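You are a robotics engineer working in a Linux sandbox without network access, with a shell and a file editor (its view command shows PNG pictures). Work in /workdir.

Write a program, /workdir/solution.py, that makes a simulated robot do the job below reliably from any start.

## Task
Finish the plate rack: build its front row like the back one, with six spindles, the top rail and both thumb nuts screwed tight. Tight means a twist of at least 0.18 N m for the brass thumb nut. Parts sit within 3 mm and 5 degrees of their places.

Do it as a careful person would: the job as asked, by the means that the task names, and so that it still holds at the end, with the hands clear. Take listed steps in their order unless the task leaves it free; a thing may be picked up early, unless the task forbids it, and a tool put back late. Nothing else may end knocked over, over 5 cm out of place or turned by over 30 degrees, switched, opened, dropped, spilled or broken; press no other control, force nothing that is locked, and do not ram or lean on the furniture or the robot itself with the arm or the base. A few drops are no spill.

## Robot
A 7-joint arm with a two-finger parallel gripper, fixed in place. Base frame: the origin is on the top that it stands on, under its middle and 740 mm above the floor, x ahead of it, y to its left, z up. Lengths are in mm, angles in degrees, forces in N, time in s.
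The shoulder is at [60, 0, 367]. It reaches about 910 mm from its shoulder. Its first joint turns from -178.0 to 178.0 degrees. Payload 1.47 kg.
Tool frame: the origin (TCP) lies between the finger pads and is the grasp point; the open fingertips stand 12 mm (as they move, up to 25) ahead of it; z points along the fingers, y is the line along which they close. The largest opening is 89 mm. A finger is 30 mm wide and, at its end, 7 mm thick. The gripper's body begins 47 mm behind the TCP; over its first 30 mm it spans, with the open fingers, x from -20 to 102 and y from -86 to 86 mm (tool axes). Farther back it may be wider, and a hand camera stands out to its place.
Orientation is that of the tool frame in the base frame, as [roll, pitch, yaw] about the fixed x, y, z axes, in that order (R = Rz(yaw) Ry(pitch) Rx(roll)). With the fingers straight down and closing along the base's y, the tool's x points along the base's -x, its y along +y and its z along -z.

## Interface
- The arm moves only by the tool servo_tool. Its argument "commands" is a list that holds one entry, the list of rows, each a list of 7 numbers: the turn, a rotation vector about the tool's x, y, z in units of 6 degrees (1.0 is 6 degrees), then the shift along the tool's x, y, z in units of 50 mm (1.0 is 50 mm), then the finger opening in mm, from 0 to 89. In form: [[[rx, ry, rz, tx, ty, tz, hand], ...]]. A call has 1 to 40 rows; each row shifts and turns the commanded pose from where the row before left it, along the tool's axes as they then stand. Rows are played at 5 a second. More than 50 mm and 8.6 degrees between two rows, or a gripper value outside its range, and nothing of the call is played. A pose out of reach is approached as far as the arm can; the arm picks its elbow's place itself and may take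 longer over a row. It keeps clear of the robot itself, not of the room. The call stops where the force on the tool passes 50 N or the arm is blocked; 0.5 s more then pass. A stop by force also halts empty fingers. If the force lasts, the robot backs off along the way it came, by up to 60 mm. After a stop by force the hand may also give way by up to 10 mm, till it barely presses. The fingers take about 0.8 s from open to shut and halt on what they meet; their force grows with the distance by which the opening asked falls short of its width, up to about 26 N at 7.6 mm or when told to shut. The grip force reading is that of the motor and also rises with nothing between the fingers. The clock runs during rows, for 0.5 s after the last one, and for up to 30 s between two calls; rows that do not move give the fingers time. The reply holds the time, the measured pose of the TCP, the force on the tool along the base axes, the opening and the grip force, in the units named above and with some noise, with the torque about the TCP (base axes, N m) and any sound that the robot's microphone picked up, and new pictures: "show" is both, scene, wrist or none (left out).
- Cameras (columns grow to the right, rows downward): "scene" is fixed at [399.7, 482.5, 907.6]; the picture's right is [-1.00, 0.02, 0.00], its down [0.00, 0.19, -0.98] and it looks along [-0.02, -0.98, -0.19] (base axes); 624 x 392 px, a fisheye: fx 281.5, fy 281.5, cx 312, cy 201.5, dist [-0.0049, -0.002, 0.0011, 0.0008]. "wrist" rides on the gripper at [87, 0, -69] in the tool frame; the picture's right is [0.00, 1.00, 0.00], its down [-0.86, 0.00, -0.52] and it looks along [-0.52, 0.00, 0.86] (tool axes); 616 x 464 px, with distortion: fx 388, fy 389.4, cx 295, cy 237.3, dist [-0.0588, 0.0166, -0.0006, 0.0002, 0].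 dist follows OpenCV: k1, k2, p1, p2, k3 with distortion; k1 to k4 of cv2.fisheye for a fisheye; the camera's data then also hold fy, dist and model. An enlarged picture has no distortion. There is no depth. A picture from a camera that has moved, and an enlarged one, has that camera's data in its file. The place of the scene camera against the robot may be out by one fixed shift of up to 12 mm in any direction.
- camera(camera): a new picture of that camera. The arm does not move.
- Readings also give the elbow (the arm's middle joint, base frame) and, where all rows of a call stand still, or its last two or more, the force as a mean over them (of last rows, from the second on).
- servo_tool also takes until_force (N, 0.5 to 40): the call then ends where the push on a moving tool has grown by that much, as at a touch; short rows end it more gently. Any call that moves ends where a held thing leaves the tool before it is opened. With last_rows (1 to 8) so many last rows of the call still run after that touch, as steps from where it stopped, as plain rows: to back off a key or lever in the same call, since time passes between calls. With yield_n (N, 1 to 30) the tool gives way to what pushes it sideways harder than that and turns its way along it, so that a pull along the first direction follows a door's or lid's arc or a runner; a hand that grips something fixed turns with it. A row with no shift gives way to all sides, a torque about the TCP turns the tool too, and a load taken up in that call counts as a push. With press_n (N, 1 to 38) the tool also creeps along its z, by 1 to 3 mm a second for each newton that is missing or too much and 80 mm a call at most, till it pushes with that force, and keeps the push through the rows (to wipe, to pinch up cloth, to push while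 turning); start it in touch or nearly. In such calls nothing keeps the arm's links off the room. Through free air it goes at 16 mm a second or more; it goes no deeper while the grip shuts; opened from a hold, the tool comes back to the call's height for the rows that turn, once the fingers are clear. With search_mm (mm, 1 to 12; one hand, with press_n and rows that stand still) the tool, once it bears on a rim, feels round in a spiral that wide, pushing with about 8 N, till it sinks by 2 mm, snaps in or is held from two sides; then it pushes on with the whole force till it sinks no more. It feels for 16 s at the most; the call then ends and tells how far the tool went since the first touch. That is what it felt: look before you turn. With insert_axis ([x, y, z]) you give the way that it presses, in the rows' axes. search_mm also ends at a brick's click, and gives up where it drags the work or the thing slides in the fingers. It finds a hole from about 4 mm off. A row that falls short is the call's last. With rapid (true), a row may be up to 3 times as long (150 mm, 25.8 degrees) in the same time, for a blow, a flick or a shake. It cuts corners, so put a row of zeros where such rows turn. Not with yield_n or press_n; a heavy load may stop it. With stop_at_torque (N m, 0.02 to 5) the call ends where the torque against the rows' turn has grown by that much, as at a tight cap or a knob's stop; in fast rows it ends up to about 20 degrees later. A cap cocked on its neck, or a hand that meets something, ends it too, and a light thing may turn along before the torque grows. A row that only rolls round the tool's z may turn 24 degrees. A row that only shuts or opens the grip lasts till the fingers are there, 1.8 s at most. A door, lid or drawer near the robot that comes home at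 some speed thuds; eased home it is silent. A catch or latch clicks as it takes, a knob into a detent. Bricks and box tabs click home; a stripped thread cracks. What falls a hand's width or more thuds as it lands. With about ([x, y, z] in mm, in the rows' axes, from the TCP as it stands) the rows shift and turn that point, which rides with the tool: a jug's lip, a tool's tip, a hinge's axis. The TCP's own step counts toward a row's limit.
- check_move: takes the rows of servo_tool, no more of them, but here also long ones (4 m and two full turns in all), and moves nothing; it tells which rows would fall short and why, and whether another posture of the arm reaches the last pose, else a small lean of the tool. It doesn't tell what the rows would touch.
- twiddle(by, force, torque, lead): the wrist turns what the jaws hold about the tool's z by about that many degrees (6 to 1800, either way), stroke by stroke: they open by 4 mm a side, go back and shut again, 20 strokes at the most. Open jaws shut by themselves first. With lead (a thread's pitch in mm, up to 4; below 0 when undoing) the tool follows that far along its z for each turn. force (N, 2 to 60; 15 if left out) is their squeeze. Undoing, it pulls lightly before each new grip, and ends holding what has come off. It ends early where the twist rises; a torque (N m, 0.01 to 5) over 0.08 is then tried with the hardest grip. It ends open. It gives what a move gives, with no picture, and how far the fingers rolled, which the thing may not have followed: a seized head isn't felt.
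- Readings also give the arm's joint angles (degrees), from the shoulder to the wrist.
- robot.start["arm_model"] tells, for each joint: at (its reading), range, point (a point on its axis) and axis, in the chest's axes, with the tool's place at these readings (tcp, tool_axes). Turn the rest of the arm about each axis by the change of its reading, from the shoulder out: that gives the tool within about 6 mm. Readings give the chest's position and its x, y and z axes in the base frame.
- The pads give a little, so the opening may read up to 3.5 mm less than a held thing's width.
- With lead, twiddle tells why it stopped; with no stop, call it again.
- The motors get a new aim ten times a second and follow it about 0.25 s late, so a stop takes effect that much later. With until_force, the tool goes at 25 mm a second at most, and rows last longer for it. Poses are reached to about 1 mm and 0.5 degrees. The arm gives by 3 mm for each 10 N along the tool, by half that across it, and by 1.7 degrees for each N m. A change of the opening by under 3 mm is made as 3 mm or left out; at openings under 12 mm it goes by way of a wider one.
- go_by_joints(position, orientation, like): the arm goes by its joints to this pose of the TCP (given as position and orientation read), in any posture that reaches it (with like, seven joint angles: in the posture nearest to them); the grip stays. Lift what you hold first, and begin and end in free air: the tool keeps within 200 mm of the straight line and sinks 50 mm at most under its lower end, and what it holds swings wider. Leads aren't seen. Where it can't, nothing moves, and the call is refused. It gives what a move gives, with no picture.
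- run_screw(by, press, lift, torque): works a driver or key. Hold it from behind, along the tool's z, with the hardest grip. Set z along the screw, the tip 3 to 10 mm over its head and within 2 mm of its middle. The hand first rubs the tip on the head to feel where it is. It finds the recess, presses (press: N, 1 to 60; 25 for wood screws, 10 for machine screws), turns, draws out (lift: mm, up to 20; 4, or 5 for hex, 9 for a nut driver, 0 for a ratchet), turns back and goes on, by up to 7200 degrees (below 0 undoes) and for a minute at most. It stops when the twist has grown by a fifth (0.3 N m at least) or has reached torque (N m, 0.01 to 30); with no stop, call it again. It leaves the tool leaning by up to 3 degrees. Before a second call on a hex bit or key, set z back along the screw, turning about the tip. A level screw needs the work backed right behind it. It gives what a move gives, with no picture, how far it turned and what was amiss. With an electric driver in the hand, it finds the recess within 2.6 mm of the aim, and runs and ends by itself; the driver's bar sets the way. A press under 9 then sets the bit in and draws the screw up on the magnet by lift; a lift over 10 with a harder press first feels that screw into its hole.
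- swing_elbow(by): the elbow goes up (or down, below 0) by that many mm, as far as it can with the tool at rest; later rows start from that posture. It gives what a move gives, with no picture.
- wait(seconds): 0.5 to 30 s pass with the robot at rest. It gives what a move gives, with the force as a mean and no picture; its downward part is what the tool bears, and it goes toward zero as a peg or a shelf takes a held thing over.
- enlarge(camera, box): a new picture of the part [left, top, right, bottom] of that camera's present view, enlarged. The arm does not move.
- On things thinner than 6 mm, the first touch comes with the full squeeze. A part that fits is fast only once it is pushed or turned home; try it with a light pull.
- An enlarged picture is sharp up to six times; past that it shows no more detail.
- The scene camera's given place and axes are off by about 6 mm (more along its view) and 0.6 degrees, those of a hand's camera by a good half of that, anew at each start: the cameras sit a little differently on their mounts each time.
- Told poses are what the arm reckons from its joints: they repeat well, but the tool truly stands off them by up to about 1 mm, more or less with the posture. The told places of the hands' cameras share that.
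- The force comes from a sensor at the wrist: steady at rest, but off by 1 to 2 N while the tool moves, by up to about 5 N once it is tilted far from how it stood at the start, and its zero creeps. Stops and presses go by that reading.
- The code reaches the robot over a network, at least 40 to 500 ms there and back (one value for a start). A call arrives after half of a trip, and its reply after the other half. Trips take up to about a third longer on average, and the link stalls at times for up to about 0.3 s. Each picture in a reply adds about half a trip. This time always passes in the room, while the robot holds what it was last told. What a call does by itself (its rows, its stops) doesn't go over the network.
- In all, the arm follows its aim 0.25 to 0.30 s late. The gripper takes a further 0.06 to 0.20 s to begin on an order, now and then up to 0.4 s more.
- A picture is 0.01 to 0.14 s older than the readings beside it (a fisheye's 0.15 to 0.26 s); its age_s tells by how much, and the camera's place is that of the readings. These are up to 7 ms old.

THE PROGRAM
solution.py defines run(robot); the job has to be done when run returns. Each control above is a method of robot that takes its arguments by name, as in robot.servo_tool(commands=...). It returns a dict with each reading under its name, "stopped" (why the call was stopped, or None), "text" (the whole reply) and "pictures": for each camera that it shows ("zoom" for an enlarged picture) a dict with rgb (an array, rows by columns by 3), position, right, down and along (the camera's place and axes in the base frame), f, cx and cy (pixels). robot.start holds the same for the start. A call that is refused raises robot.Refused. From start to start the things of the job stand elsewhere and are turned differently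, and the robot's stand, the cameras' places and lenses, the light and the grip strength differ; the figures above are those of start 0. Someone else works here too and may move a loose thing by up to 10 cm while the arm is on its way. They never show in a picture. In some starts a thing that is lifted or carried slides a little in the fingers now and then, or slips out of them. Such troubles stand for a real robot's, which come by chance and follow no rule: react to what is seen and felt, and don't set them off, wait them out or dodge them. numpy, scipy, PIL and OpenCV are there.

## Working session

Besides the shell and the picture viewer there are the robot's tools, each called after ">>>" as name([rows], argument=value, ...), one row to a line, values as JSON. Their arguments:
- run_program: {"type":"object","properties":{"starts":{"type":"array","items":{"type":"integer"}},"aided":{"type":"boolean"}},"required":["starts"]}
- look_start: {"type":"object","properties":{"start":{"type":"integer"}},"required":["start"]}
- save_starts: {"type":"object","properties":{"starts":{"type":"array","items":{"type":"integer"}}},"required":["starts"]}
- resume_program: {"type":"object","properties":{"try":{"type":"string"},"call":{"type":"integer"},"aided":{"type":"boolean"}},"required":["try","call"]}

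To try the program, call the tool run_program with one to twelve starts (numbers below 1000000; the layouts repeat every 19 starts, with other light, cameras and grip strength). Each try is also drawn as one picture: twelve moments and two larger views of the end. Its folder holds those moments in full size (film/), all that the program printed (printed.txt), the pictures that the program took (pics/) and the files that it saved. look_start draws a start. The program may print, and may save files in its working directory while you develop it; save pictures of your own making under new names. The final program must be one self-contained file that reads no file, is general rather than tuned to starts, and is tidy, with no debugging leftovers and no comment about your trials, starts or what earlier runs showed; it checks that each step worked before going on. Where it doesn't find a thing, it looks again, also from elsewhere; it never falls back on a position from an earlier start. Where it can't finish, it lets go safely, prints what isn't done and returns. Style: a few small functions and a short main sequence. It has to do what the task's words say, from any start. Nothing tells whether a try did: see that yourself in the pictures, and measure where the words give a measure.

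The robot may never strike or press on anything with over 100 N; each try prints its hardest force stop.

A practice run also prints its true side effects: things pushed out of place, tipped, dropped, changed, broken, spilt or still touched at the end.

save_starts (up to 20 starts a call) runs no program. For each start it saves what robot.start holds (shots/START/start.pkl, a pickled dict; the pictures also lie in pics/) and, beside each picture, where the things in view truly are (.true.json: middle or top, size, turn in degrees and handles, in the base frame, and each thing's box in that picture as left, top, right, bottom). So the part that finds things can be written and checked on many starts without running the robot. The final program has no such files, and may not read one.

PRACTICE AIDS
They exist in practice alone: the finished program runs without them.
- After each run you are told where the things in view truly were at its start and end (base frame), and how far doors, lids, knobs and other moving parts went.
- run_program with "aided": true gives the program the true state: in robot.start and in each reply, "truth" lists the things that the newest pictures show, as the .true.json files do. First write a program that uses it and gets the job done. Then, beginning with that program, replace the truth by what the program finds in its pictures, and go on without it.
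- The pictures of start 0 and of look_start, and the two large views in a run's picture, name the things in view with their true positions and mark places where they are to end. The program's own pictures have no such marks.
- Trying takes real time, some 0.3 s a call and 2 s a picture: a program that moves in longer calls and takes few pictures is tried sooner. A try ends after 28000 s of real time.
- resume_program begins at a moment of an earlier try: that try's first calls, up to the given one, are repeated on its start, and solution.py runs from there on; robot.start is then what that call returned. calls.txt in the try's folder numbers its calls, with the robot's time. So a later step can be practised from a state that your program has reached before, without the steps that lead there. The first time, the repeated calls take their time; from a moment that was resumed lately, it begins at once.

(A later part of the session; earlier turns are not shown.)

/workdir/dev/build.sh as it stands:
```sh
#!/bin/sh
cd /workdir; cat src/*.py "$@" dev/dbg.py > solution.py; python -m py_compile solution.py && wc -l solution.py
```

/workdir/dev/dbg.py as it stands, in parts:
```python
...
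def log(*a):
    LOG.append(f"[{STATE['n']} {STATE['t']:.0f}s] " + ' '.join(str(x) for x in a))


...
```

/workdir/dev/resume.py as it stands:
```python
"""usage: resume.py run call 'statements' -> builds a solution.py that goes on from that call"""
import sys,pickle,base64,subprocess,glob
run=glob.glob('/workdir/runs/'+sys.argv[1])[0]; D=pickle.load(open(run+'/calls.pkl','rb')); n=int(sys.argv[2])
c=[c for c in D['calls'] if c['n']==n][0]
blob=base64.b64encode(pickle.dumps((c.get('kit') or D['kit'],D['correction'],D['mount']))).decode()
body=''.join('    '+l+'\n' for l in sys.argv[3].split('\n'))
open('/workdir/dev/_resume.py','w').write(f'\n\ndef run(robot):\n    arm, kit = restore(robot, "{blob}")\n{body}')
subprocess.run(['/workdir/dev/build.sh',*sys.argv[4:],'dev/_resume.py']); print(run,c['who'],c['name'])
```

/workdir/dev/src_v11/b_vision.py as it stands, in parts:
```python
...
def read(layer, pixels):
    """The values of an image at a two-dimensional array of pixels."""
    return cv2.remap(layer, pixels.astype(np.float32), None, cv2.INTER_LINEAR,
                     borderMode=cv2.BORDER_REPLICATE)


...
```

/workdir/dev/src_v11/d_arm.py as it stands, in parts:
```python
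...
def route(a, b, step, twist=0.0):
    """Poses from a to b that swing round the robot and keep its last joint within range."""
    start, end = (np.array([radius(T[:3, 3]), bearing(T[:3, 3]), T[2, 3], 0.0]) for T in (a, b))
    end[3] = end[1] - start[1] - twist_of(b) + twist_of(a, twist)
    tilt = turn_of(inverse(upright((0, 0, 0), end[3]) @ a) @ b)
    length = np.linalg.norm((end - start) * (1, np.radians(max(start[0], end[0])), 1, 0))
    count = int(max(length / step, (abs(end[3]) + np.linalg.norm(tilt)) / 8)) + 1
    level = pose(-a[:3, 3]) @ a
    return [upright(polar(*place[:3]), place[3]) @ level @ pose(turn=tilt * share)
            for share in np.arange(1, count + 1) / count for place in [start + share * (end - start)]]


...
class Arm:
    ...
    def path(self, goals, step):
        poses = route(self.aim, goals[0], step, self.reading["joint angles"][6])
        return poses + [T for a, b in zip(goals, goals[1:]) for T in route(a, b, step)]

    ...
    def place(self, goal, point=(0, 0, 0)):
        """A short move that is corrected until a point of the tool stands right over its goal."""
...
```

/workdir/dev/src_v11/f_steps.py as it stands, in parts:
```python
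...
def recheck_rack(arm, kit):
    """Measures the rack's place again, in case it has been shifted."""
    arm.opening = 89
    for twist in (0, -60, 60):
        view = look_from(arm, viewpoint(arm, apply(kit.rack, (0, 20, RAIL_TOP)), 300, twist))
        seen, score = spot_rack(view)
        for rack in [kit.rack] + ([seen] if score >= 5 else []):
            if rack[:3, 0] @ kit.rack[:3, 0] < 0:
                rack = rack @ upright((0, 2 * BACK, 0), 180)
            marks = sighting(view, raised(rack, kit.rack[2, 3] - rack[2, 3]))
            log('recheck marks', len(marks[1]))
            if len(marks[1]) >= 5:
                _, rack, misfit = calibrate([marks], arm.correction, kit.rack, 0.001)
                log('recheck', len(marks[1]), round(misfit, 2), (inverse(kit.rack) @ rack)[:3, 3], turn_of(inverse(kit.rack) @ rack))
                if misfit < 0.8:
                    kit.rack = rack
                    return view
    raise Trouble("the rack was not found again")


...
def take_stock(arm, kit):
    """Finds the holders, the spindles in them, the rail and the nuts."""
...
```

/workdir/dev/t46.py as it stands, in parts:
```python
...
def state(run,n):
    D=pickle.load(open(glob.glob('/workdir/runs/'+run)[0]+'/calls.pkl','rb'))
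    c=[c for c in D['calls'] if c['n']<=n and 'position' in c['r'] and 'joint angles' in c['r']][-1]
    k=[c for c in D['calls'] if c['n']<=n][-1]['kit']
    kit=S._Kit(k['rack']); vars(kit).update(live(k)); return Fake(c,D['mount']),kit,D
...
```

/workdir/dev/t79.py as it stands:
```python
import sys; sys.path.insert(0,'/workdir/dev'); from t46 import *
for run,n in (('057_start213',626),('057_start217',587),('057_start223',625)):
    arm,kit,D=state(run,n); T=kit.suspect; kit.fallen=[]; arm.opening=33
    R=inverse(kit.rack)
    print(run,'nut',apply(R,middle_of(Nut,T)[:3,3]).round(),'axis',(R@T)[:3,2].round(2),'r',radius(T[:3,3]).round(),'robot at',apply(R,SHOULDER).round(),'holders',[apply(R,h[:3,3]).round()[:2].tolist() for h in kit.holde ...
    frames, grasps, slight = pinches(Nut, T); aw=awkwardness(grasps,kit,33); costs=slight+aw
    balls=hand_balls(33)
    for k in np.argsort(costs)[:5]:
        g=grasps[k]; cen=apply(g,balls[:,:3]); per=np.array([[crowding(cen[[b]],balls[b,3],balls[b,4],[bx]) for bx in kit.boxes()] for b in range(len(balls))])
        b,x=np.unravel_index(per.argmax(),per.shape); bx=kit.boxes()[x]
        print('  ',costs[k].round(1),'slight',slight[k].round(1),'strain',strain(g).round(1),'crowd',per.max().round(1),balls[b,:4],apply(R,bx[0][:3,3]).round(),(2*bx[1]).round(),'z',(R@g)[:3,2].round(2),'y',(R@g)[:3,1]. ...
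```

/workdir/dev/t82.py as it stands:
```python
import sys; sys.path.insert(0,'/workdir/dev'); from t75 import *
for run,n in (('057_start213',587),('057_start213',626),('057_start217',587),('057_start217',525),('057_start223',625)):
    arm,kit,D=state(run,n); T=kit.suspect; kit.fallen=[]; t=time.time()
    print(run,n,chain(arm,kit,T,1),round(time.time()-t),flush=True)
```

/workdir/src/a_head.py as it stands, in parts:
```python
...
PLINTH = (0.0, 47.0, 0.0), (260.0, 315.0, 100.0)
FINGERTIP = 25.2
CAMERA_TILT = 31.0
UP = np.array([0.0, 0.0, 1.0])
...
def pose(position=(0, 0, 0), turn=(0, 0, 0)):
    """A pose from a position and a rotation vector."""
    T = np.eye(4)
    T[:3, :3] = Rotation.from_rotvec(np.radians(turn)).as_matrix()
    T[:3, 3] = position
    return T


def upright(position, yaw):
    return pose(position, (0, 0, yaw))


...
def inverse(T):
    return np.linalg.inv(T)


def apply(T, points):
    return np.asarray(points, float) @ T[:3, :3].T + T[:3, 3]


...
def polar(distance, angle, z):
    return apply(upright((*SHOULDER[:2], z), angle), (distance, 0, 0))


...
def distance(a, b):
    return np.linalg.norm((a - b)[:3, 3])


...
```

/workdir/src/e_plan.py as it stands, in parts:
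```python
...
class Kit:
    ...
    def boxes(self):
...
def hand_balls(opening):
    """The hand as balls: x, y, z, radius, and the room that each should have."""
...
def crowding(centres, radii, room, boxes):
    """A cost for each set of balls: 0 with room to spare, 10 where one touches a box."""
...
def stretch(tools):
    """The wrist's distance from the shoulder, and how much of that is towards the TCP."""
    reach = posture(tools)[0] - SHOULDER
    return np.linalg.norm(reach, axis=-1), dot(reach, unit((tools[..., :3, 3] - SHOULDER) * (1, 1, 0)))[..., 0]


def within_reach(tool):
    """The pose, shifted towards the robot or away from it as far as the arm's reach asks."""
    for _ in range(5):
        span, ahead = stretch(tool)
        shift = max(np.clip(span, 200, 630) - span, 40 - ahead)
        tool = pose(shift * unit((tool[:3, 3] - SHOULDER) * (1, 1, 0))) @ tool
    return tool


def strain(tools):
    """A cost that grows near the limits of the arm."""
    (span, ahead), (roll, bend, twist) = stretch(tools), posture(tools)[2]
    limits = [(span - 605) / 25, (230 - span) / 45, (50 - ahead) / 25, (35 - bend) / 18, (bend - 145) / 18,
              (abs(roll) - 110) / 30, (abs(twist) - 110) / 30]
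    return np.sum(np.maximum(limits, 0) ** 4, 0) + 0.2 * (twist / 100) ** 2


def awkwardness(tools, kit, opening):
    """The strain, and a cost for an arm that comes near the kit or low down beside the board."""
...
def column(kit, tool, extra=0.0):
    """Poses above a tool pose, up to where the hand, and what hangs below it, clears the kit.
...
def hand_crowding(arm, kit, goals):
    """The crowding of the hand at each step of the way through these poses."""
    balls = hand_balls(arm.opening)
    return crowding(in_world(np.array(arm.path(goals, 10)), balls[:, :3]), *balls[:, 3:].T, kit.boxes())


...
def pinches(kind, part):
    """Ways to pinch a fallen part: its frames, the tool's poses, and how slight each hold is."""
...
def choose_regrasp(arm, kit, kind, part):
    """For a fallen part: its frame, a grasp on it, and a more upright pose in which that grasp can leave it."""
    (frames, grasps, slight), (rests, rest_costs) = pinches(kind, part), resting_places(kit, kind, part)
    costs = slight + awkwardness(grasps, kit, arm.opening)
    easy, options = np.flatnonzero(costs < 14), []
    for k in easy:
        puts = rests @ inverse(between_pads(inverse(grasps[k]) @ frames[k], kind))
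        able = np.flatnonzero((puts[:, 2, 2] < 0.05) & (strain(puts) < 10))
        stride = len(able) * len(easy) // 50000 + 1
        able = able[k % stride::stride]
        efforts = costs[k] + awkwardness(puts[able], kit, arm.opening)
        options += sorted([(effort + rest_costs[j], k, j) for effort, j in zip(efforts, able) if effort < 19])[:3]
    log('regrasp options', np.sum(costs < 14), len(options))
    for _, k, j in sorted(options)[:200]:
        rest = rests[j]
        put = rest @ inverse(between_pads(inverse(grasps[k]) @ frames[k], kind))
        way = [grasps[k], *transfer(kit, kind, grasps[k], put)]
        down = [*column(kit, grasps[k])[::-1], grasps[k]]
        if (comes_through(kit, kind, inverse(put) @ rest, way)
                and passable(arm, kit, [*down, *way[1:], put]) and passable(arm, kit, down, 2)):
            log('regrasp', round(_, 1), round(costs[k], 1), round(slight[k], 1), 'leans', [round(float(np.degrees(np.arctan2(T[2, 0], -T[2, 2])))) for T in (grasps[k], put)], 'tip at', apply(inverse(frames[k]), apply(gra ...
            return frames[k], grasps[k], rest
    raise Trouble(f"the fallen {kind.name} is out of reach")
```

```bash
cd /workdir && OMP_NUM_THREADS=1 python dev/t79.py | grep -A5 start223; cat > dev/t83.py <<'E'
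import sys; sys.path.insert(0,'/workdir/dev'); from t46 import *
def why(g,kit,R,o=33):
    balls=hand_balls(o)
    cen=apply(g,balls[:,:3]); per=np.array([[crowding(cen[[b]],balls[b,3],balls[b,4],[bx]) for bx in kit.boxes()] for b in range(len(balls))])
    b,x=np.unravel_index(per.argmax(),per.shape); bx=kit.boxes()[x]
    return ' '.join(map(str,('strain',strain(g).round(1),'crowd',per.max().round(1),balls[b,:4],apply(R,bx[0][:3,3]).round(),(2*bx[1]).round(),'at',(R@g)[:3,3].round(),stretch(g))))
arm,kit,D=state('057_start213',587); T=kit.suspect; kit.fallen=[]; arm.opening=33;R=inverse(kit.rack)
frames, grasps, slight = pinches(Nut, T); costs=slight+awkwardness(grasps,kit,33)
g=grasps[np.argmin(costs)]
for T in [g,*column(kit,g)]: print(why(T,kit,R))
down=[*column(kit, g)[::-1], g]
P=arm.path(down,10); c=hand_crowding(arm,kit,down); print(c.round()); print(why(P[np.argmax(c)],kit,R)); print(np.round(stretch(np.array(P))[0]))
E
OMP_NUM_THREADS=1 python dev/t83.py
```

```text
057_start223 nut [188. -72.   8.] axis [-0. -0. -1.] r 330.0 robot at [ 404. -322.  353.] holders [[240.0, -74.0], [240.0, -4.0], [240.0, 66.0]]
   14.5 slight 4.8 strain 2.9 crowd 6.8 [-42.   0. -95.  18.] [147. -60.  80.] [ 22.  22. 160.] z [-0.3 -0.  -1. ] y [ 0. -1.  0.] tip [ 1. -0. 12.]
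   16.3 slight 7.0 strain 2.9 crowd 6.4 [ -42.    0. -120.   18.] [ -0. -60. 169.] [330.  28.  18.] z [-0.3 -0.  -1. ] y [ 0. -1.  0.] tip [ 1. -0. 10.]
   16.9 slight 6.4 strain 4.7 crowd 5.8 [   0.   22. -130.   32.] [ -0. -60. 169.] [330.  28.  18.] z [-0.1  0.2 -1. ] y [-0.3  0.9  0.2] tip [10. -1. 12.]
   17.6 slight 4.8 strain 4.8 crowd 8.0 [-12.5  20.   21.7   3.5] [ 0.  0. 11.] [340. 170.  22.] z [-0.2  0.1 -1. ] y [-0.2 -1.   0. ] tip [ 1.  0. 12.]
   18.0 slight 6.4 strain 5.7 crowd 5.8 [   0.  -22. -130.   32.] [ -0. -60. 169.] [330.  28.  18.] z [-0.1  0.2 -1. ] y [ 0.3 -0.9 -0.2] tip [-10.   1.  12.]
strain 0.4 crowd 2.8 [ -42.    0. -120.   18.] [  1. -60. 169.] [330.  28.  18.] at [195. -45.  31.] (np.float64(623.9763856604819), array(620.1))
strain 1.0 crowd 1.2 [-42.   0. -95.  18.] [  1. -60. 169.] [330.  28.  18.] at [201. -40.  85.] (np.float64(630.0000000495417), array(619.8))
strain 1.0 crowd 0.0 [-12.5 -20.   21.7   3.5] [ 0.  0. 11.] [340. 170.  22.] at [206. -22. 139.] (np.float64(630.00000364203), array(608.6))
strain 1.0 crowd 0.0 [-12.5 -20.   21.7   3.5] [ 0.  0. 11.] [340. 170.  22.] at [207.   1. 193.] (np.float64(630.0000598519543), array(592.2))
strain 1.0 crowd 0.0 [-12.5 -20.   21.7   3.5] [ 0.  0. 11.] [340. 170.  22.] at [204.  27. 247.] (np.float64(630.0006640102135), array(570.3))
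[0. 0. 0. 0. 0. 0. 0. 0. 0. 0. 0. 0. 0. 0. 0. 0. 0. 0. 0. 0. 0. 0. 0. 0. 0. 0. 0. 0. 0. 0. 0. 0. 0. 0. 0. 0. 0. 0. 0. 0. 1. 3. 4. 6. 5. 2. 3.]
strain 0.6 crowd 5.6 [-42.   0. -95.  18.] [  1. -60. 169.] [330.  28.  18.] at [198. -42.  58.] (np.float64(626.4139251671749), array(620.))
[628. 627. 627. 627. 628. 630. 632. 635. 637. 640. 643. 645. 647. 649. 650. 650. 649. 647. 645. 641. 636. 630. 630. 629. 629. 629. 629. 630. 630. 630. 629. 629. 629. 630. 630. 630. 629. 629. 629.
 630. 630. 629. 627. 626. 625. 625. 624.]
```

```bash
cd /workdir && python - <<'E'
def sub(f,a,b):
    s=open(f).read(); assert s.count(a)==1,(f,a,s.count(a)); open(f,'w').write(s.replace(a,b))
e='src/e_plan.py'; d='src/d_arm.py'
sub(e,"    easy, options = np.flatnonzero(costs < 14), []\n","    limit = np.clip(costs.min() + 5, 14, 22)\n    easy, options = np.flatnonzero(costs < limit), []\n")
sub(e,"""        efforts = costs[k] + awkwardness(puts[able], kit, arm.opening)
        options += sorted([(effort + rest_costs[j], k, j) for effort, j in zip(efforts, able) if effort < 19])[:3]
    log('regrasp options', np.sum(costs < 14), len(options))""",
"""        efforts = zip(costs[k] + awkwardness(puts[able], kit, arm.opening), able)
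        options += sorted((effort + rest_costs[j], k, j) for effort, j in efforts if effort < limit + 5)[:3]
    log('regrasp options', len(easy), len(options))""")
sub(d,'''    """Poses from a to b that swing round the robot and keep its last joint within range."""''','''    """Poses from a to b that swing round the robot and keep its reach and its last joint within range."""''')
sub(d,"""    return [upright(polar(*place[:3]), place[3]) @ level @ pose(turn=tilt * share)
            for share in np.arange(1, count + 1) / count for place in [start + share * (end - start)]]
""","""    poses = [upright(polar(*place[:3]), place[3]) @ level @ pose(turn=tilt * share)
             for share in np.arange(count + 1) / count for place in [start + share * (end - start)]]
    spans = stretch(np.array(poses))[0]
    limit = max(spans[0], spans[-1], FULL_SPAN) + 4
    return [within_reach(T) if span > limit else T for T, span in zip(poses[1:], spans[1:])]
""")
sub(e,"np.clip(span, 200, 630)","np.clip(span, 200, FULL_SPAN)")
sub('src/a_head.py',"FINGERTIP = 25.2\n","FULL_SPAN = 630.0  # from the shoulder to the wrist, with a little to spare\nFINGERTIP = 25.2\n")
E
dev/build.sh; OMP_NUM_THREADS=1 python dev/t82.py
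```

```text
1814 solution.py
057_start213 587 (True, ['22.7 8.7 5.6 le[-243.   55.   36.]90', '8.2 3.1 1.5 lea[-254. -148.    4.]27']) 21
057_start213 626 (True, ['12.3 8.6 5.6 le[-142. -149.    2.]15']) 4
057_start217 587 (True, ['19.2 9.3 6.5 le[-254. -142.    8.]60', '4.0 3.1 2.7 lea[-200. -150.   -0.]0']) 39
057_start217 525 (True, ['18.5 9.9 9.5 le[-208. -145.    8.]60', '4.9 1.1 1.1 lea[-251. -152.    2.]15']) 29
057_start223 625 (True, ['22.0 18.0 6.4 l[-240.  -15.   40.]110', '10.9 2.8 2.7 le[-244. -156.    6.]50', '3.7 1.1 1.1 lea[-199. -150.    0.]0']) 46
```

```bash
cd /workdir && mkdir -p /tmp/old /tmp/new && cat dev/src_v11/*.py dev/dbg.py > /tmp/old/solution.py && cp solution.py /tmp/new/solution.py && cat > dev/withv.py <<'E'
import sys,runpy
sys.path.insert(0,sys.argv[1]); import solution
sys.argv=sys.argv[2:]; runpy.run_path(sys.argv[0],run_name='__main__')
E
(OMP_NUM_THREADS=1 python dev/withv.py /tmp/old dev/t81.py 0 50 > /tmp/old/out.txt 2>&1 &) ; OMP_NUM_THREADS=1 python dev/withv.py /tmp/new dev/t81.py 0 50 > /tmp/new/out.txt 2>&1; cut -c1-200 /tmp/old/out.txt /tmp/new/out.txt
```

```text
Still running in the background as job /tmp/bash_jobs.1000/788f48b0b1d7 (pid 16388).
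```

```bash
cut -c1-210 /tmp/old/out.txt; echo; cut -c1-210 /tmp/new/out.txt
```

```text
0 False layout 0 ([214.0, -37.0, 8.0], 180, 169) r 625.0 ['regrasp options 0 0']
6 False layout 6 ([-191.0, -59.0, 8.0], 180, 161) r 640.0 ['regrasp options 0 0']
9 True layout 9 ([-201.0, -21.0, 8.0], 180, 197) r 667.0 ['23.4 9.3 4.5 le[241. -75.  40.]180', '9.0 6.4 4.5 lea[-240.  -15.   36.]90', '10.2 2.9 2.1 le[-146. -155.    6.]50', '2.8 1.6 1.5 lea[-250. -149.    0.
11 True layout 11 ([-201.0, -92.0, 8.0], 180, -4) r 636.0 ['19.3 5.2 4.5 le[245. -71.  40.]180', '9.8 7.1 4.5 lea[-237.  -41.   38.]100', '9.4 2.1 1.1 lea[-136. -174.    6.]50', '2.5 1.6 1.5 lea[-130. -169.    
12 False layout 12 ([183.0, -78.0, 12.0], 90, 24) r 664.0 ['regrasp options 4 12']
14 True layout 14 ([-205.0, -13.0, 8.0], 180, 175) r 682.0 ['18.8 3.8 1.8 le[-240.  -74.   40.]180', '8.8 4.8 2.3 lea[-240.  -14.   40.]110', '10.4 3.1 2.7 le[ 132. -150.    6.]50', '2.5 2.2 1.8 lea[-250. -149.
15 False layout 15 ([190.0, -91.0, 12.0], 90, 186) r 688.0 ['regrasp options 11 0']
16 True layout 16 ([210.0, -77.0, 8.0], 180, 169) r 289.0 ['21.6 7.5 4.5 le[240.  -5.  40.]180', '8.1 6.2 4.5 lea[-240.   55.   38.]100', '12.0 3.0 1.5 le[-194. -156.    8.]60', '3.0 2.3 1.7 lea[-140. -150.    
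32 False layout 13 ([191.0, -64.0, 8.0], 180, -10) r 362.0 ['regrasp options 0 0']
33 False layout 14 ([190.0, -23.0, 8.0], 180, 208) r 367.0 ['regrasp options 0 0']
34 False layout 15 ([-185.0, -33.0, 12.0], 90, 10) r 558.0 ['regrasp options 46 0']
36 False layout 17 ([-197.0, -44.0, 8.0], 180, -13) r 686.0 ['regrasp options 0 0']
41 False layout 3 ([190.0, -46.0, 12.0], 90, 160) r 327.0 ['regrasp options 38 6']
48 False layout 10 ([-197.0, -29.0, 8.0], 180, 2) r 666.0 ['regrasp options 0 0']
49 False layout 11 ([-192.0, -36.0, 8.0], 180, 2) r 654.0 ['regrasp options 0 0']
39 of 50 15.2 s each

11 True layout 11 ([-201.0, -92.0, 8.0], 180, -4) r 636.0 ['19.3 5.2 4.5 le[245. -71.  40.]180', '7.6 5.4 5.3 lea[-228. -109.   38.]100', '9.4 1.1 1.1 lea[-239. -184.    6.]50', '3.1 1.8 1.5 lea[ 150. -152.    
16 True layout 16 ([210.0, -77.0, 8.0], 180, 169) r 289.0 ['21.5 7.5 4.5 le[240.  -5.  40.]180', '7.6 5.3 5.3 lea[-235.  -83.   38.]100', '9.3 1.1 1.1 lea[-194. -155.    6.]50', '3.6 2.3 1.7 lea[-140. -150.    
32 True layout 13 ([191.0, -64.0, 8.0], 180, -10) r 362.0 ['23.9 9.9 4.8 le[240.  -6.  40.]180', '7.9 6.0 4.5 lea[-240.   55.   38.]100', '15.1 1.6 1.1 le[-145. -158.    8.]60', '3.7 1.3 1.1 lea[ 137. -150.    
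50 of 50 32.4 s each
```

```bash
cd /workdir && python - <<'E'
def sub(f,a,b):
    s=open(f).read(); assert s.count(a)==1,(f,a,s.count(a)); open(f,'w').write(s.replace(a,b))
f='src/f_steps.py'
sub(f,'''    """Measures the rack's place again, in case it has been shifted."""''','''    """Measures the rack's place again; if it has been shifted far, the rest of the kit is looked for anew."""''')
sub(f,"""                    kit.rack = rack
                    return view
""","""                    shift, kit.rack = distance(rack, kit.rack), rack
                    if shift > 10:
                        take_stock(arm, kit)
                    return
""")
E
grep -n "recheck_rack" src/*.py; grep -E "TROUBLE|DROP" runs/057_start213/log.txt runs/057_start217/log.txt runs/057_start223/log.txt | cut -c1-110
python dev/resume.py '057_start213' 470 'persist(arm, kit, put_on_top, Nut, pose((POST, FRONT, STUD_TIP - NUT_LEAD_IN)))'
```

```text
src/f_steps.py:54:def recheck_rack(arm, kit):
src/i_job.py:27:    recheck_rack(arm, kit)
src/i_job.py:41:    recheck_rack(arm, kit)
src/i_job.py:79:                recheck_rack(arm, kit)
src/i_job.py:96:    steps += [("the last look at the rack", recheck_rack)]
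runs/057_start213/log.txt:[421 643s] DROP thumb nut [141. -38. 245.]
runs/057_start213/log.txt:[422 644s] TROUBLE the fingers are empty [141. -38. 245.] [('rail', [1.0, -60.0, 168
runs/057_start213/log.txt:[473 712s] TROUBLE the fingers are empty [167.  -5. 153.] [('rail', [1.0, -60.0, 168
runs/057_start213/log.txt:[506 758s] TROUBLE the fallen thumb nut is out of reach [115. -61. 246.] [('rail', [
runs/057_start213/log.txt:[549 815s] TROUBLE the fallen thumb nut is out of reach [117. -61. 245.] [('rail', [
runs/057_start213/log.txt:[587 865s] TROUBLE the fallen thumb nut is out of reach [115. -63. 245.] [('rail', [
runs/057_start213/log.txt:[626 916s] TROUBLE the fallen thumb nut is out of reach [114. -62. 248.] [('rail', [
runs/057_start217/log.txt:[419 703s] DROP thumb nut [168. -60. 244.]
runs/057_start217/log.txt:[420 705s] TROUBLE the fingers are empty [147. -61. 244.] [('rail', [0.0, -61.0, 170
runs/057_start217/log.txt:[457 755s] TROUBLE the fallen thumb nut is out of reach [275. -77. 246.] [('rail', [
runs/057_start217/log.txt:[488 797s] TROUBLE the fallen thumb nut is out of reach [275. -78. 246.] [('rail', [
runs/057_start217/log.txt:[525 853s] TROUBLE the fallen thumb nut is out of reach [274. -79. 246.] [('rail', [
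runs/057_start217/log.txt:[556 895s] TROUBLE the fallen thumb nut is out of reach [274. -79. 246.] [('rail', [
runs/057_start217/log.txt:[587 938s] TROUBLE the fallen thumb nut is out of reach [274. -78. 246.] [('rail', [
runs/057_start223/log.txt:[426 867s] DROP thumb nut [149. -62. 246.]
runs/057_start223/log.txt:[427 869s] TROUBLE the fingers are empty [149. -62. 246.] [('rail', [-1.0, -60.0, 16
runs/057_start223/log.txt:[470 943s] TROUBLE the fallen thumb nut is out of reach [237. -29. 246.] [('rail', [
runs/057_start223/log.txt:[509 1016s] TROUBLE the fallen thumb nut is out of reach [239. -28. 245.] [('rail', 
runs/057_start223/log.txt:[548 1089s] TROUBLE the fallen thumb nut is out of reach [239. -29. 245.] [('rail', 
runs/057_start223/log.txt:[587 1162s] TROUBLE the fallen thumb nut is out of reach [238. -29. 245.] [('rail', 
runs/057_start223/log.txt:[625 1235s] TROUBLE the fallen thumb nut is out of reach [238. -30. 245.] [('rail', 
1821 solution.py
/workdir/runs/057_start213 ['play', 'play', 'move', 'place', 'close_on', 'set_right', 'recover', 'next_part', 'put_on_top', 'persist'] servo_tool
```

```bash
cd /workdir && python dev/resume.py '057_start213' 506 'persist(arm, kit, put_on_top, Nut, pose((POST, FRONT, STUD_TIP - NUT_LEAD_IN))); log("END", odd_things())'; sed -n '505,508p' runs/057_start213/calls.txt | cut -c1-150
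```

```text
1821 solution.py
/workdir/runs/057_start213 ['play', 'play', 'grip', 'set_right', 'recover', 'next_part', 'put_on_top', 'persist'] servo_tool
505 753.3 s enlarge
506 758.4 s servo_tool
507 761.7 s check_move
508 761.8 s check_move
```

>>> resume_program(try="057_start213", call=506, aided=true)

```text
start 213: the program ran to its end; ended at 1241 s after 267 calls; force stops 0; side effects: none; picture: runs/058_start213/film.png
truly, at the start (base frame, mm): plate rack middle [583.0, 180.0, 231.0], turned 91.0 degrees; maple spindle middle [661.0, -59.0, 220.0], turned 91.0 degrees; maple spindle middle [591.0, -60.0, 220.0], turned 91.0 degrees; maple spindle middle [521.0, -61.0, 220.0], turned 91.0 degrees; maple spindle middle [655.0, 421.0, 220.0], turned 91.0 degrees; maple spindle middle [585.0, 420.0, 220.0], turned 91.0 degrees; maple spindle middle [515.0, 419.0, 220.0], turned 91.0 degrees; walnut top rail middle [738.0, 182.0, 153.0], turned 91.0 degrees; brass thumb nut middle [736.0, -58.0, 142.0], turned 91.0 degrees; brass thumb nut middle [730.0, 422.0, 142.0], turned 91.0 degrees; cup hinge middle [430.0, -185.0, 142.0], turned 85.0 degrees; cup hinge middle [433.0, -258.0, 142.0], turned 88.0 degrees; cup hinge middle [380.0, -183.0, 142.0], turned 92.0 degrees; cup hinge middle [381.0, -261.0, 142.0], turned 91.0 degrees; cup hinge tray middle [380.0, -260.0, 135.0], turned 90.0 degrees; cup hinge middle [328.0, -187.0, 142.0], turned 93.0 degrees
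truly, at the end (base frame, mm): plate rack middle [583.0, 180.0, 231.0], turned 91.0 degrees; maple spindle middle [643.0, 117.0, 224.0], turned 120.0 degrees; maple spindle middle [643.0, 159.0, 224.0], turned 121.0 degrees; maple spindle middle [644.0, 76.0, 224.0], turned 76.0 degrees; maple spindle middle [642.0, 243.0, 224.0], turned 90.0 degrees; maple spindle middle [642.0, 201.0, 224.0], turned 76.0 degrees; maple spindle middle [641.0, 285.0, 224.0], turned 76.0 degrees; walnut top rail middle [642.0, 180.0, 303.0], turned 91.0 degrees; brass thumb nut middle [645.0, 34.0, 320.0], turned 89.0 degrees; brass thumb nut middle [641.0, 328.0, 326.0], turned 102.0 degrees; plate rack kit board middle [618.0, 180.0, 139.0], turned 91.0 degrees
end 265 1240.9
```

```bash
cd /workdir && grep -E "TROUBLE|regrasp|fallen|lowered|touched|END" runs/058_start213/log.txt | cut -c1-220;  python dev/resume.py '057_start217' 457 'persist(arm, kit, put_on_top, Nut, pose((POST, FRONT, STUD_TIP - NUT_LEAD_IN))); log("END", odd_things())'
```

```text
[32 801s] fallen thumb nut 0.5 0.28 tilt 89.2 true-seen [-0.9  6.9  0.8] tilt 90
[33 806s] regrasp options 5 15
[36 806s] regrasp 13.8 10.1 5.6 leans [-15, 59] tip at [ 5.5  1.  19.3] rest [-201.2 -148.6    1.9] 15 [  90.   48. -132.]
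[52 852s] lowered thumb nut False -5.7 [-0.6, -0.8, -0.4]
[55 861s] lowered thumb nut False -5.5 [-0.6, -0.9, -1.0]
[58 870s] lowered thumb nut False -5.7 [-0.7, -0.7, -1.1]
[64 882s] lowered thumb nut False -5.7 [-0.6, -0.5, -0.5]
[70 894s] lowered thumb nut False -5.3 [-0.6, -0.6, -0.9]
[76 906s] lowered thumb nut False -6.0 [-1.3, -0.6, 1.7]
[82 919s] lowered thumb nut False -5.1 [-1.2, -0.8, 1.0]
[85 927s] lowered thumb nut False -6.3 [-0.6, -0.5, -1.0]
[91 940s] lowered thumb nut False -5.1 [-0.8, -0.5, -1.2]
[97 952s] lowered thumb nut False -5.1 [-3.2, -0.7, 3.7]
[101 962s] lowered thumb nut False -6.1 [-0.7, -0.5, -1.0]
[137 1005s] fallen thumb nut 0.62 0.62 tilt 178.6 true-seen [ 0.3  1.  -0.7] tilt 180
[138 1010s] regrasp options 689 2067
[141 1010s] regrasp 7.1 5.7 5.3 leans [45, -35] tip at [-10.3   0.    3.6] rest [-246.9  -12.8   37.8] 100 [16. 95. 26.]
[149 1061s] lowered thumb nut True -0.3 [-0.5, -0.2, -0.3]
[187 1104s] fallen thumb nut 0.64 0.33 tilt 103.4 true-seen [ 0.2  1.4 -1.4] tilt 102
[188 1110s] regrasp options 1426 680
[191 1110s] regrasp 10.8 1.1 1.1 leans [0, -43] tip at [-5.5 -0.  22.1] rest [-258.  -148.3    7.7] 60 [47. 71. 64.]
[204 1161s] lowered thumb nut True 0.3 [-0.6, 0.2, 0.4]
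[242 1208s] fallen thumb nut 0.79 0.82 tilt 2.4 true-seen [ 0.4  1.2 -1.4] tilt 0
[262 1238s] lowered thumb nut True 0.3 [-0.4, 0.3, 0.4]
[265 1241s] END [('rail', [1.0, -60.0, 168.0], 0, 0), ('nut', [-145.0, -61.0, 185.0], -2, 0), ('nut', [149.0, -60.0, 191.0], 11, 0)]
1821 solution.py
/workdir/runs/057_start217 ['play', 'play', 'grip', 'set_right', 'recover', 'next_part', 'put_on_top', 'persist'] servo_tool
```

>>> resume_program(try="057_start217", call=457, aided=true)

```text
start 217: the program ran to its end; ended at 920 s after 98 calls; force stops 0; side effects: none; picture: runs/059_start217/film.png
truly, at the start (base frame, mm): plate rack middle [350.0, 112.0, 111.0], turned -89.0 degrees; maple spindle middle [272.0, 351.0, 100.0], turned -89.0 degrees; maple spindle middle [342.0, 352.0, 100.0], turned -89.0 degrees; maple spindle middle [412.0, 353.0, 100.0], turned -89.0 degrees; maple spindle middle [279.0, -129.0, 100.0], turned -89.0 degrees; maple spindle middle [349.0, -128.0, 100.0], turned -89.0 degrees; maple spindle middle [419.0, -127.0, 100.0], turned -89.0 degrees; walnut top rail middle [195.0, 109.0, 33.0], turned -89.0 degrees; brass thumb nut middle [182.0, 330.0, 22.0], turned -5.0 degrees; brass thumb nut middle [204.0, -131.0, 22.0], turned -89.0 degrees; plate rack kit board middle [315.0, 111.0, 19.0], turned -89.0 degrees
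truly, at the end (base frame, mm): plate rack middle [350.0, 111.0, 111.0], turned -89.0 degrees; maple spindle middle [289.0, 173.0, 104.0], turned -119.0 degrees; maple spindle middle [290.0, 131.0, 104.0], turned -104.0 degrees; maple spindle middle [289.0, 215.0, 104.0], turned -101.0 degrees; maple spindle middle [291.0, 47.0, 104.0], turned -30.0 degrees; maple spindle middle [290.0, 89.0, 104.0], turned -29.0 degrees; maple spindle middle [291.0, 5.0, 104.0], turned -29.0 degrees; walnut top rail middle [290.0, 111.0, 183.0], turned -89.0 degrees; brass thumb nut middle [288.0, 257.0, 200.0], turned -55.0 degrees; brass thumb nut middle [292.0, -37.0, 206.0], turned 85.0 degrees; plate rack kit board middle [315.0, 111.0, 19.0], turned -89.0 degrees
end 96 919.2
```

```bash
cd /workdir && grep -E "TROUBLE|regrasp|fallen|lowered|touched|END" runs/059_start217/log.txt | cut -c1-200;  python dev/resume.py '057_start223' 470 'persist(arm, kit, put_on_top, Nut, pose((POST, FRONT, STUD_TIP - NUT_LEAD_IN))); log("END", odd_things())'
```

```text
[23 789s] fallen thumb nut 0.59 0.33 tilt 94.4 true-seen [-0.9 -0.  -1.3] tilt 90
[24 793s] regrasp options 64 192
[27 793s] regrasp 19.8 9.3 5.2 leans [-30, 4] tip at [ 2.9 -0.3 -5. ] rest [-192.1 -154.1    7.7] 60 [-1. 15.  6.]
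[31 814s] touched -0.08519121516844308
[37 835s] lowered thumb nut True 2.7 [0.0, -1.2, 1.9]
[69 875s] fallen thumb nut 0.79 0.77 tilt 1.5 true-seen [-0.1 -0.8  0.1] tilt 0
[93 916s] lowered thumb nut True 0.7 [-0.2, 0.2, 0.1]
[96 919s] END [('rail', [0.0, -61.0, 170.0], 0, 0), ('nut', [-146.0, -60.0, 187.0], 34, 0), ('nut', [148.0, -61.0, 193.0], 174, 0)]
1821 solution.py
/workdir/runs/057_start223 ['play', 'play', 'grip', 'set_right', 'recover', 'next_part', 'put_on_top', 'persist'] servo_tool
```

>>> resume_program(try="057_start223", call=470, aided=true)

```text
start 223: the program ran to its end; ended at 1275 s after 151 calls; force stops 0; side effects: none; picture: runs/060_start223/film.png
truly, at the start (base frame, mm): plate rack middle [467.0, -317.0, 111.0], turned -179.0 degrees; maple spindle middle [707.0, -240.0, 100.0], turned -179.0 degrees; maple spindle middle [707.0, -310.0, 100.0], turned -179.0 degrees; maple spindle middle [708.0, -379.0, 100.0], turned -179.0 degrees; maple spindle middle [227.0, -245.0, 100.0], turned -179.0 degrees; maple spindle middle [227.0, -315.0, 100.0], turned -179.0 degrees; maple spindle middle [228.0, -385.0, 100.0], turned -179.0 degrees; walnut top rail middle [466.0, -162.0, 33.0], turned -179.0 degrees; brass thumb nut middle [724.0, -155.0, 22.0], turned -76.0 degrees; brass thumb nut middle [226.0, -170.0, 22.0], turned -179.0 degrees
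truly, at the end (base frame, mm): plate rack middle [467.0, -317.0, 111.0], turned -180.0 degrees; maple spindle middle [530.0, -256.0, 104.0], turned 150.0 degrees; maple spindle middle [488.0, -257.0, 104.0], turned 151.0 degrees; maple spindle middle [572.0, -256.0, 104.0], turned 151.0 degrees; maple spindle middle [404.0, -257.0, 104.0], turned -165.0 degrees; maple spindle middle [446.0, -257.0, 104.0], turned -165.0 degrees; maple spindle middle [362.0, -258.0, 104.0], turned -165.0 degrees; walnut top rail middle [468.0, -257.0, 183.0], turned -180.0 degrees; brass thumb nut middle [614.0, -256.0, 200.0], turned -92.0 degrees; brass thumb nut middle [320.0, -258.0, 206.0], turned -90.0 degrees; plate rack kit board middle [467.0, -282.0, 19.0], turned -179.0 degrees
end 149 1273.8
```

```bash
cd /workdir && grep -E "TROUBLE|regrasp|fallen|lowered|touched|END" runs/060_start223/log.txt | cut -c1-200; cp -r src dev/src_v12; sed -i 's/^SEED, N_SPINDLE.*/SEED, N_SPINDLE, P_RAIL, N_NUT, LOW = 0, 1, 0, 2, 130/' dev/exp_drop.py; dev/build.sh dev/exp_drop.py
```

```text
[31 1000s] fallen thumb nut 0.78 0.79 tilt 178.8 true-seen [ 0.4 -0.4  0. ] tilt 180
[32 1006s] regrasp options 5 15
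[35 1006s] regrasp 23.7 19.6 6.4 leans [0, 70] tip at [-10.    0.8  11.9] rest [-239.5  -15.3   39.6] 110 [-81.  70. 132.]
[46 1053s] lowered thumb nut True 0.7 [0.4, 1.1, 0.6]
[76 1108s] fallen thumb nut 0.43 0.36 tilt 91.8 true-seen [ 0.6  2.5 -0.1] tilt 107
[77 1114s] regrasp options 947 988
[80 1114s] regrasp 10.4 3.0 2.7 leans [0, -42] tip at [-5.6 -1.  20.7] rest [-144.9 -155.9    6.3] 50 [-31.  81. -36.]
[91 1169s] lowered thumb nut True 3.6 [-0.1, 1.1, 1.1]
[92 1172s] lowered thumb nut True 3.2 [0.6, 1.6, 0.9]
[124 1226s] fallen thumb nut 0.82 0.77 tilt 2.0 true-seen [ 0.6  0.3 -0.4] tilt 0
[146 1270s] lowered thumb nut True 0.1 [0.6, 0.2, 0.3]
[149 1274s] END [('rail', [-1.0, -60.0, 169.0], -1, 0), ('nut', [-147.0, -60.0, 186.0], 87, 0), ('nut', [147.0, -61.0, 192.0], 89, 0)]
1852 solution.py
```

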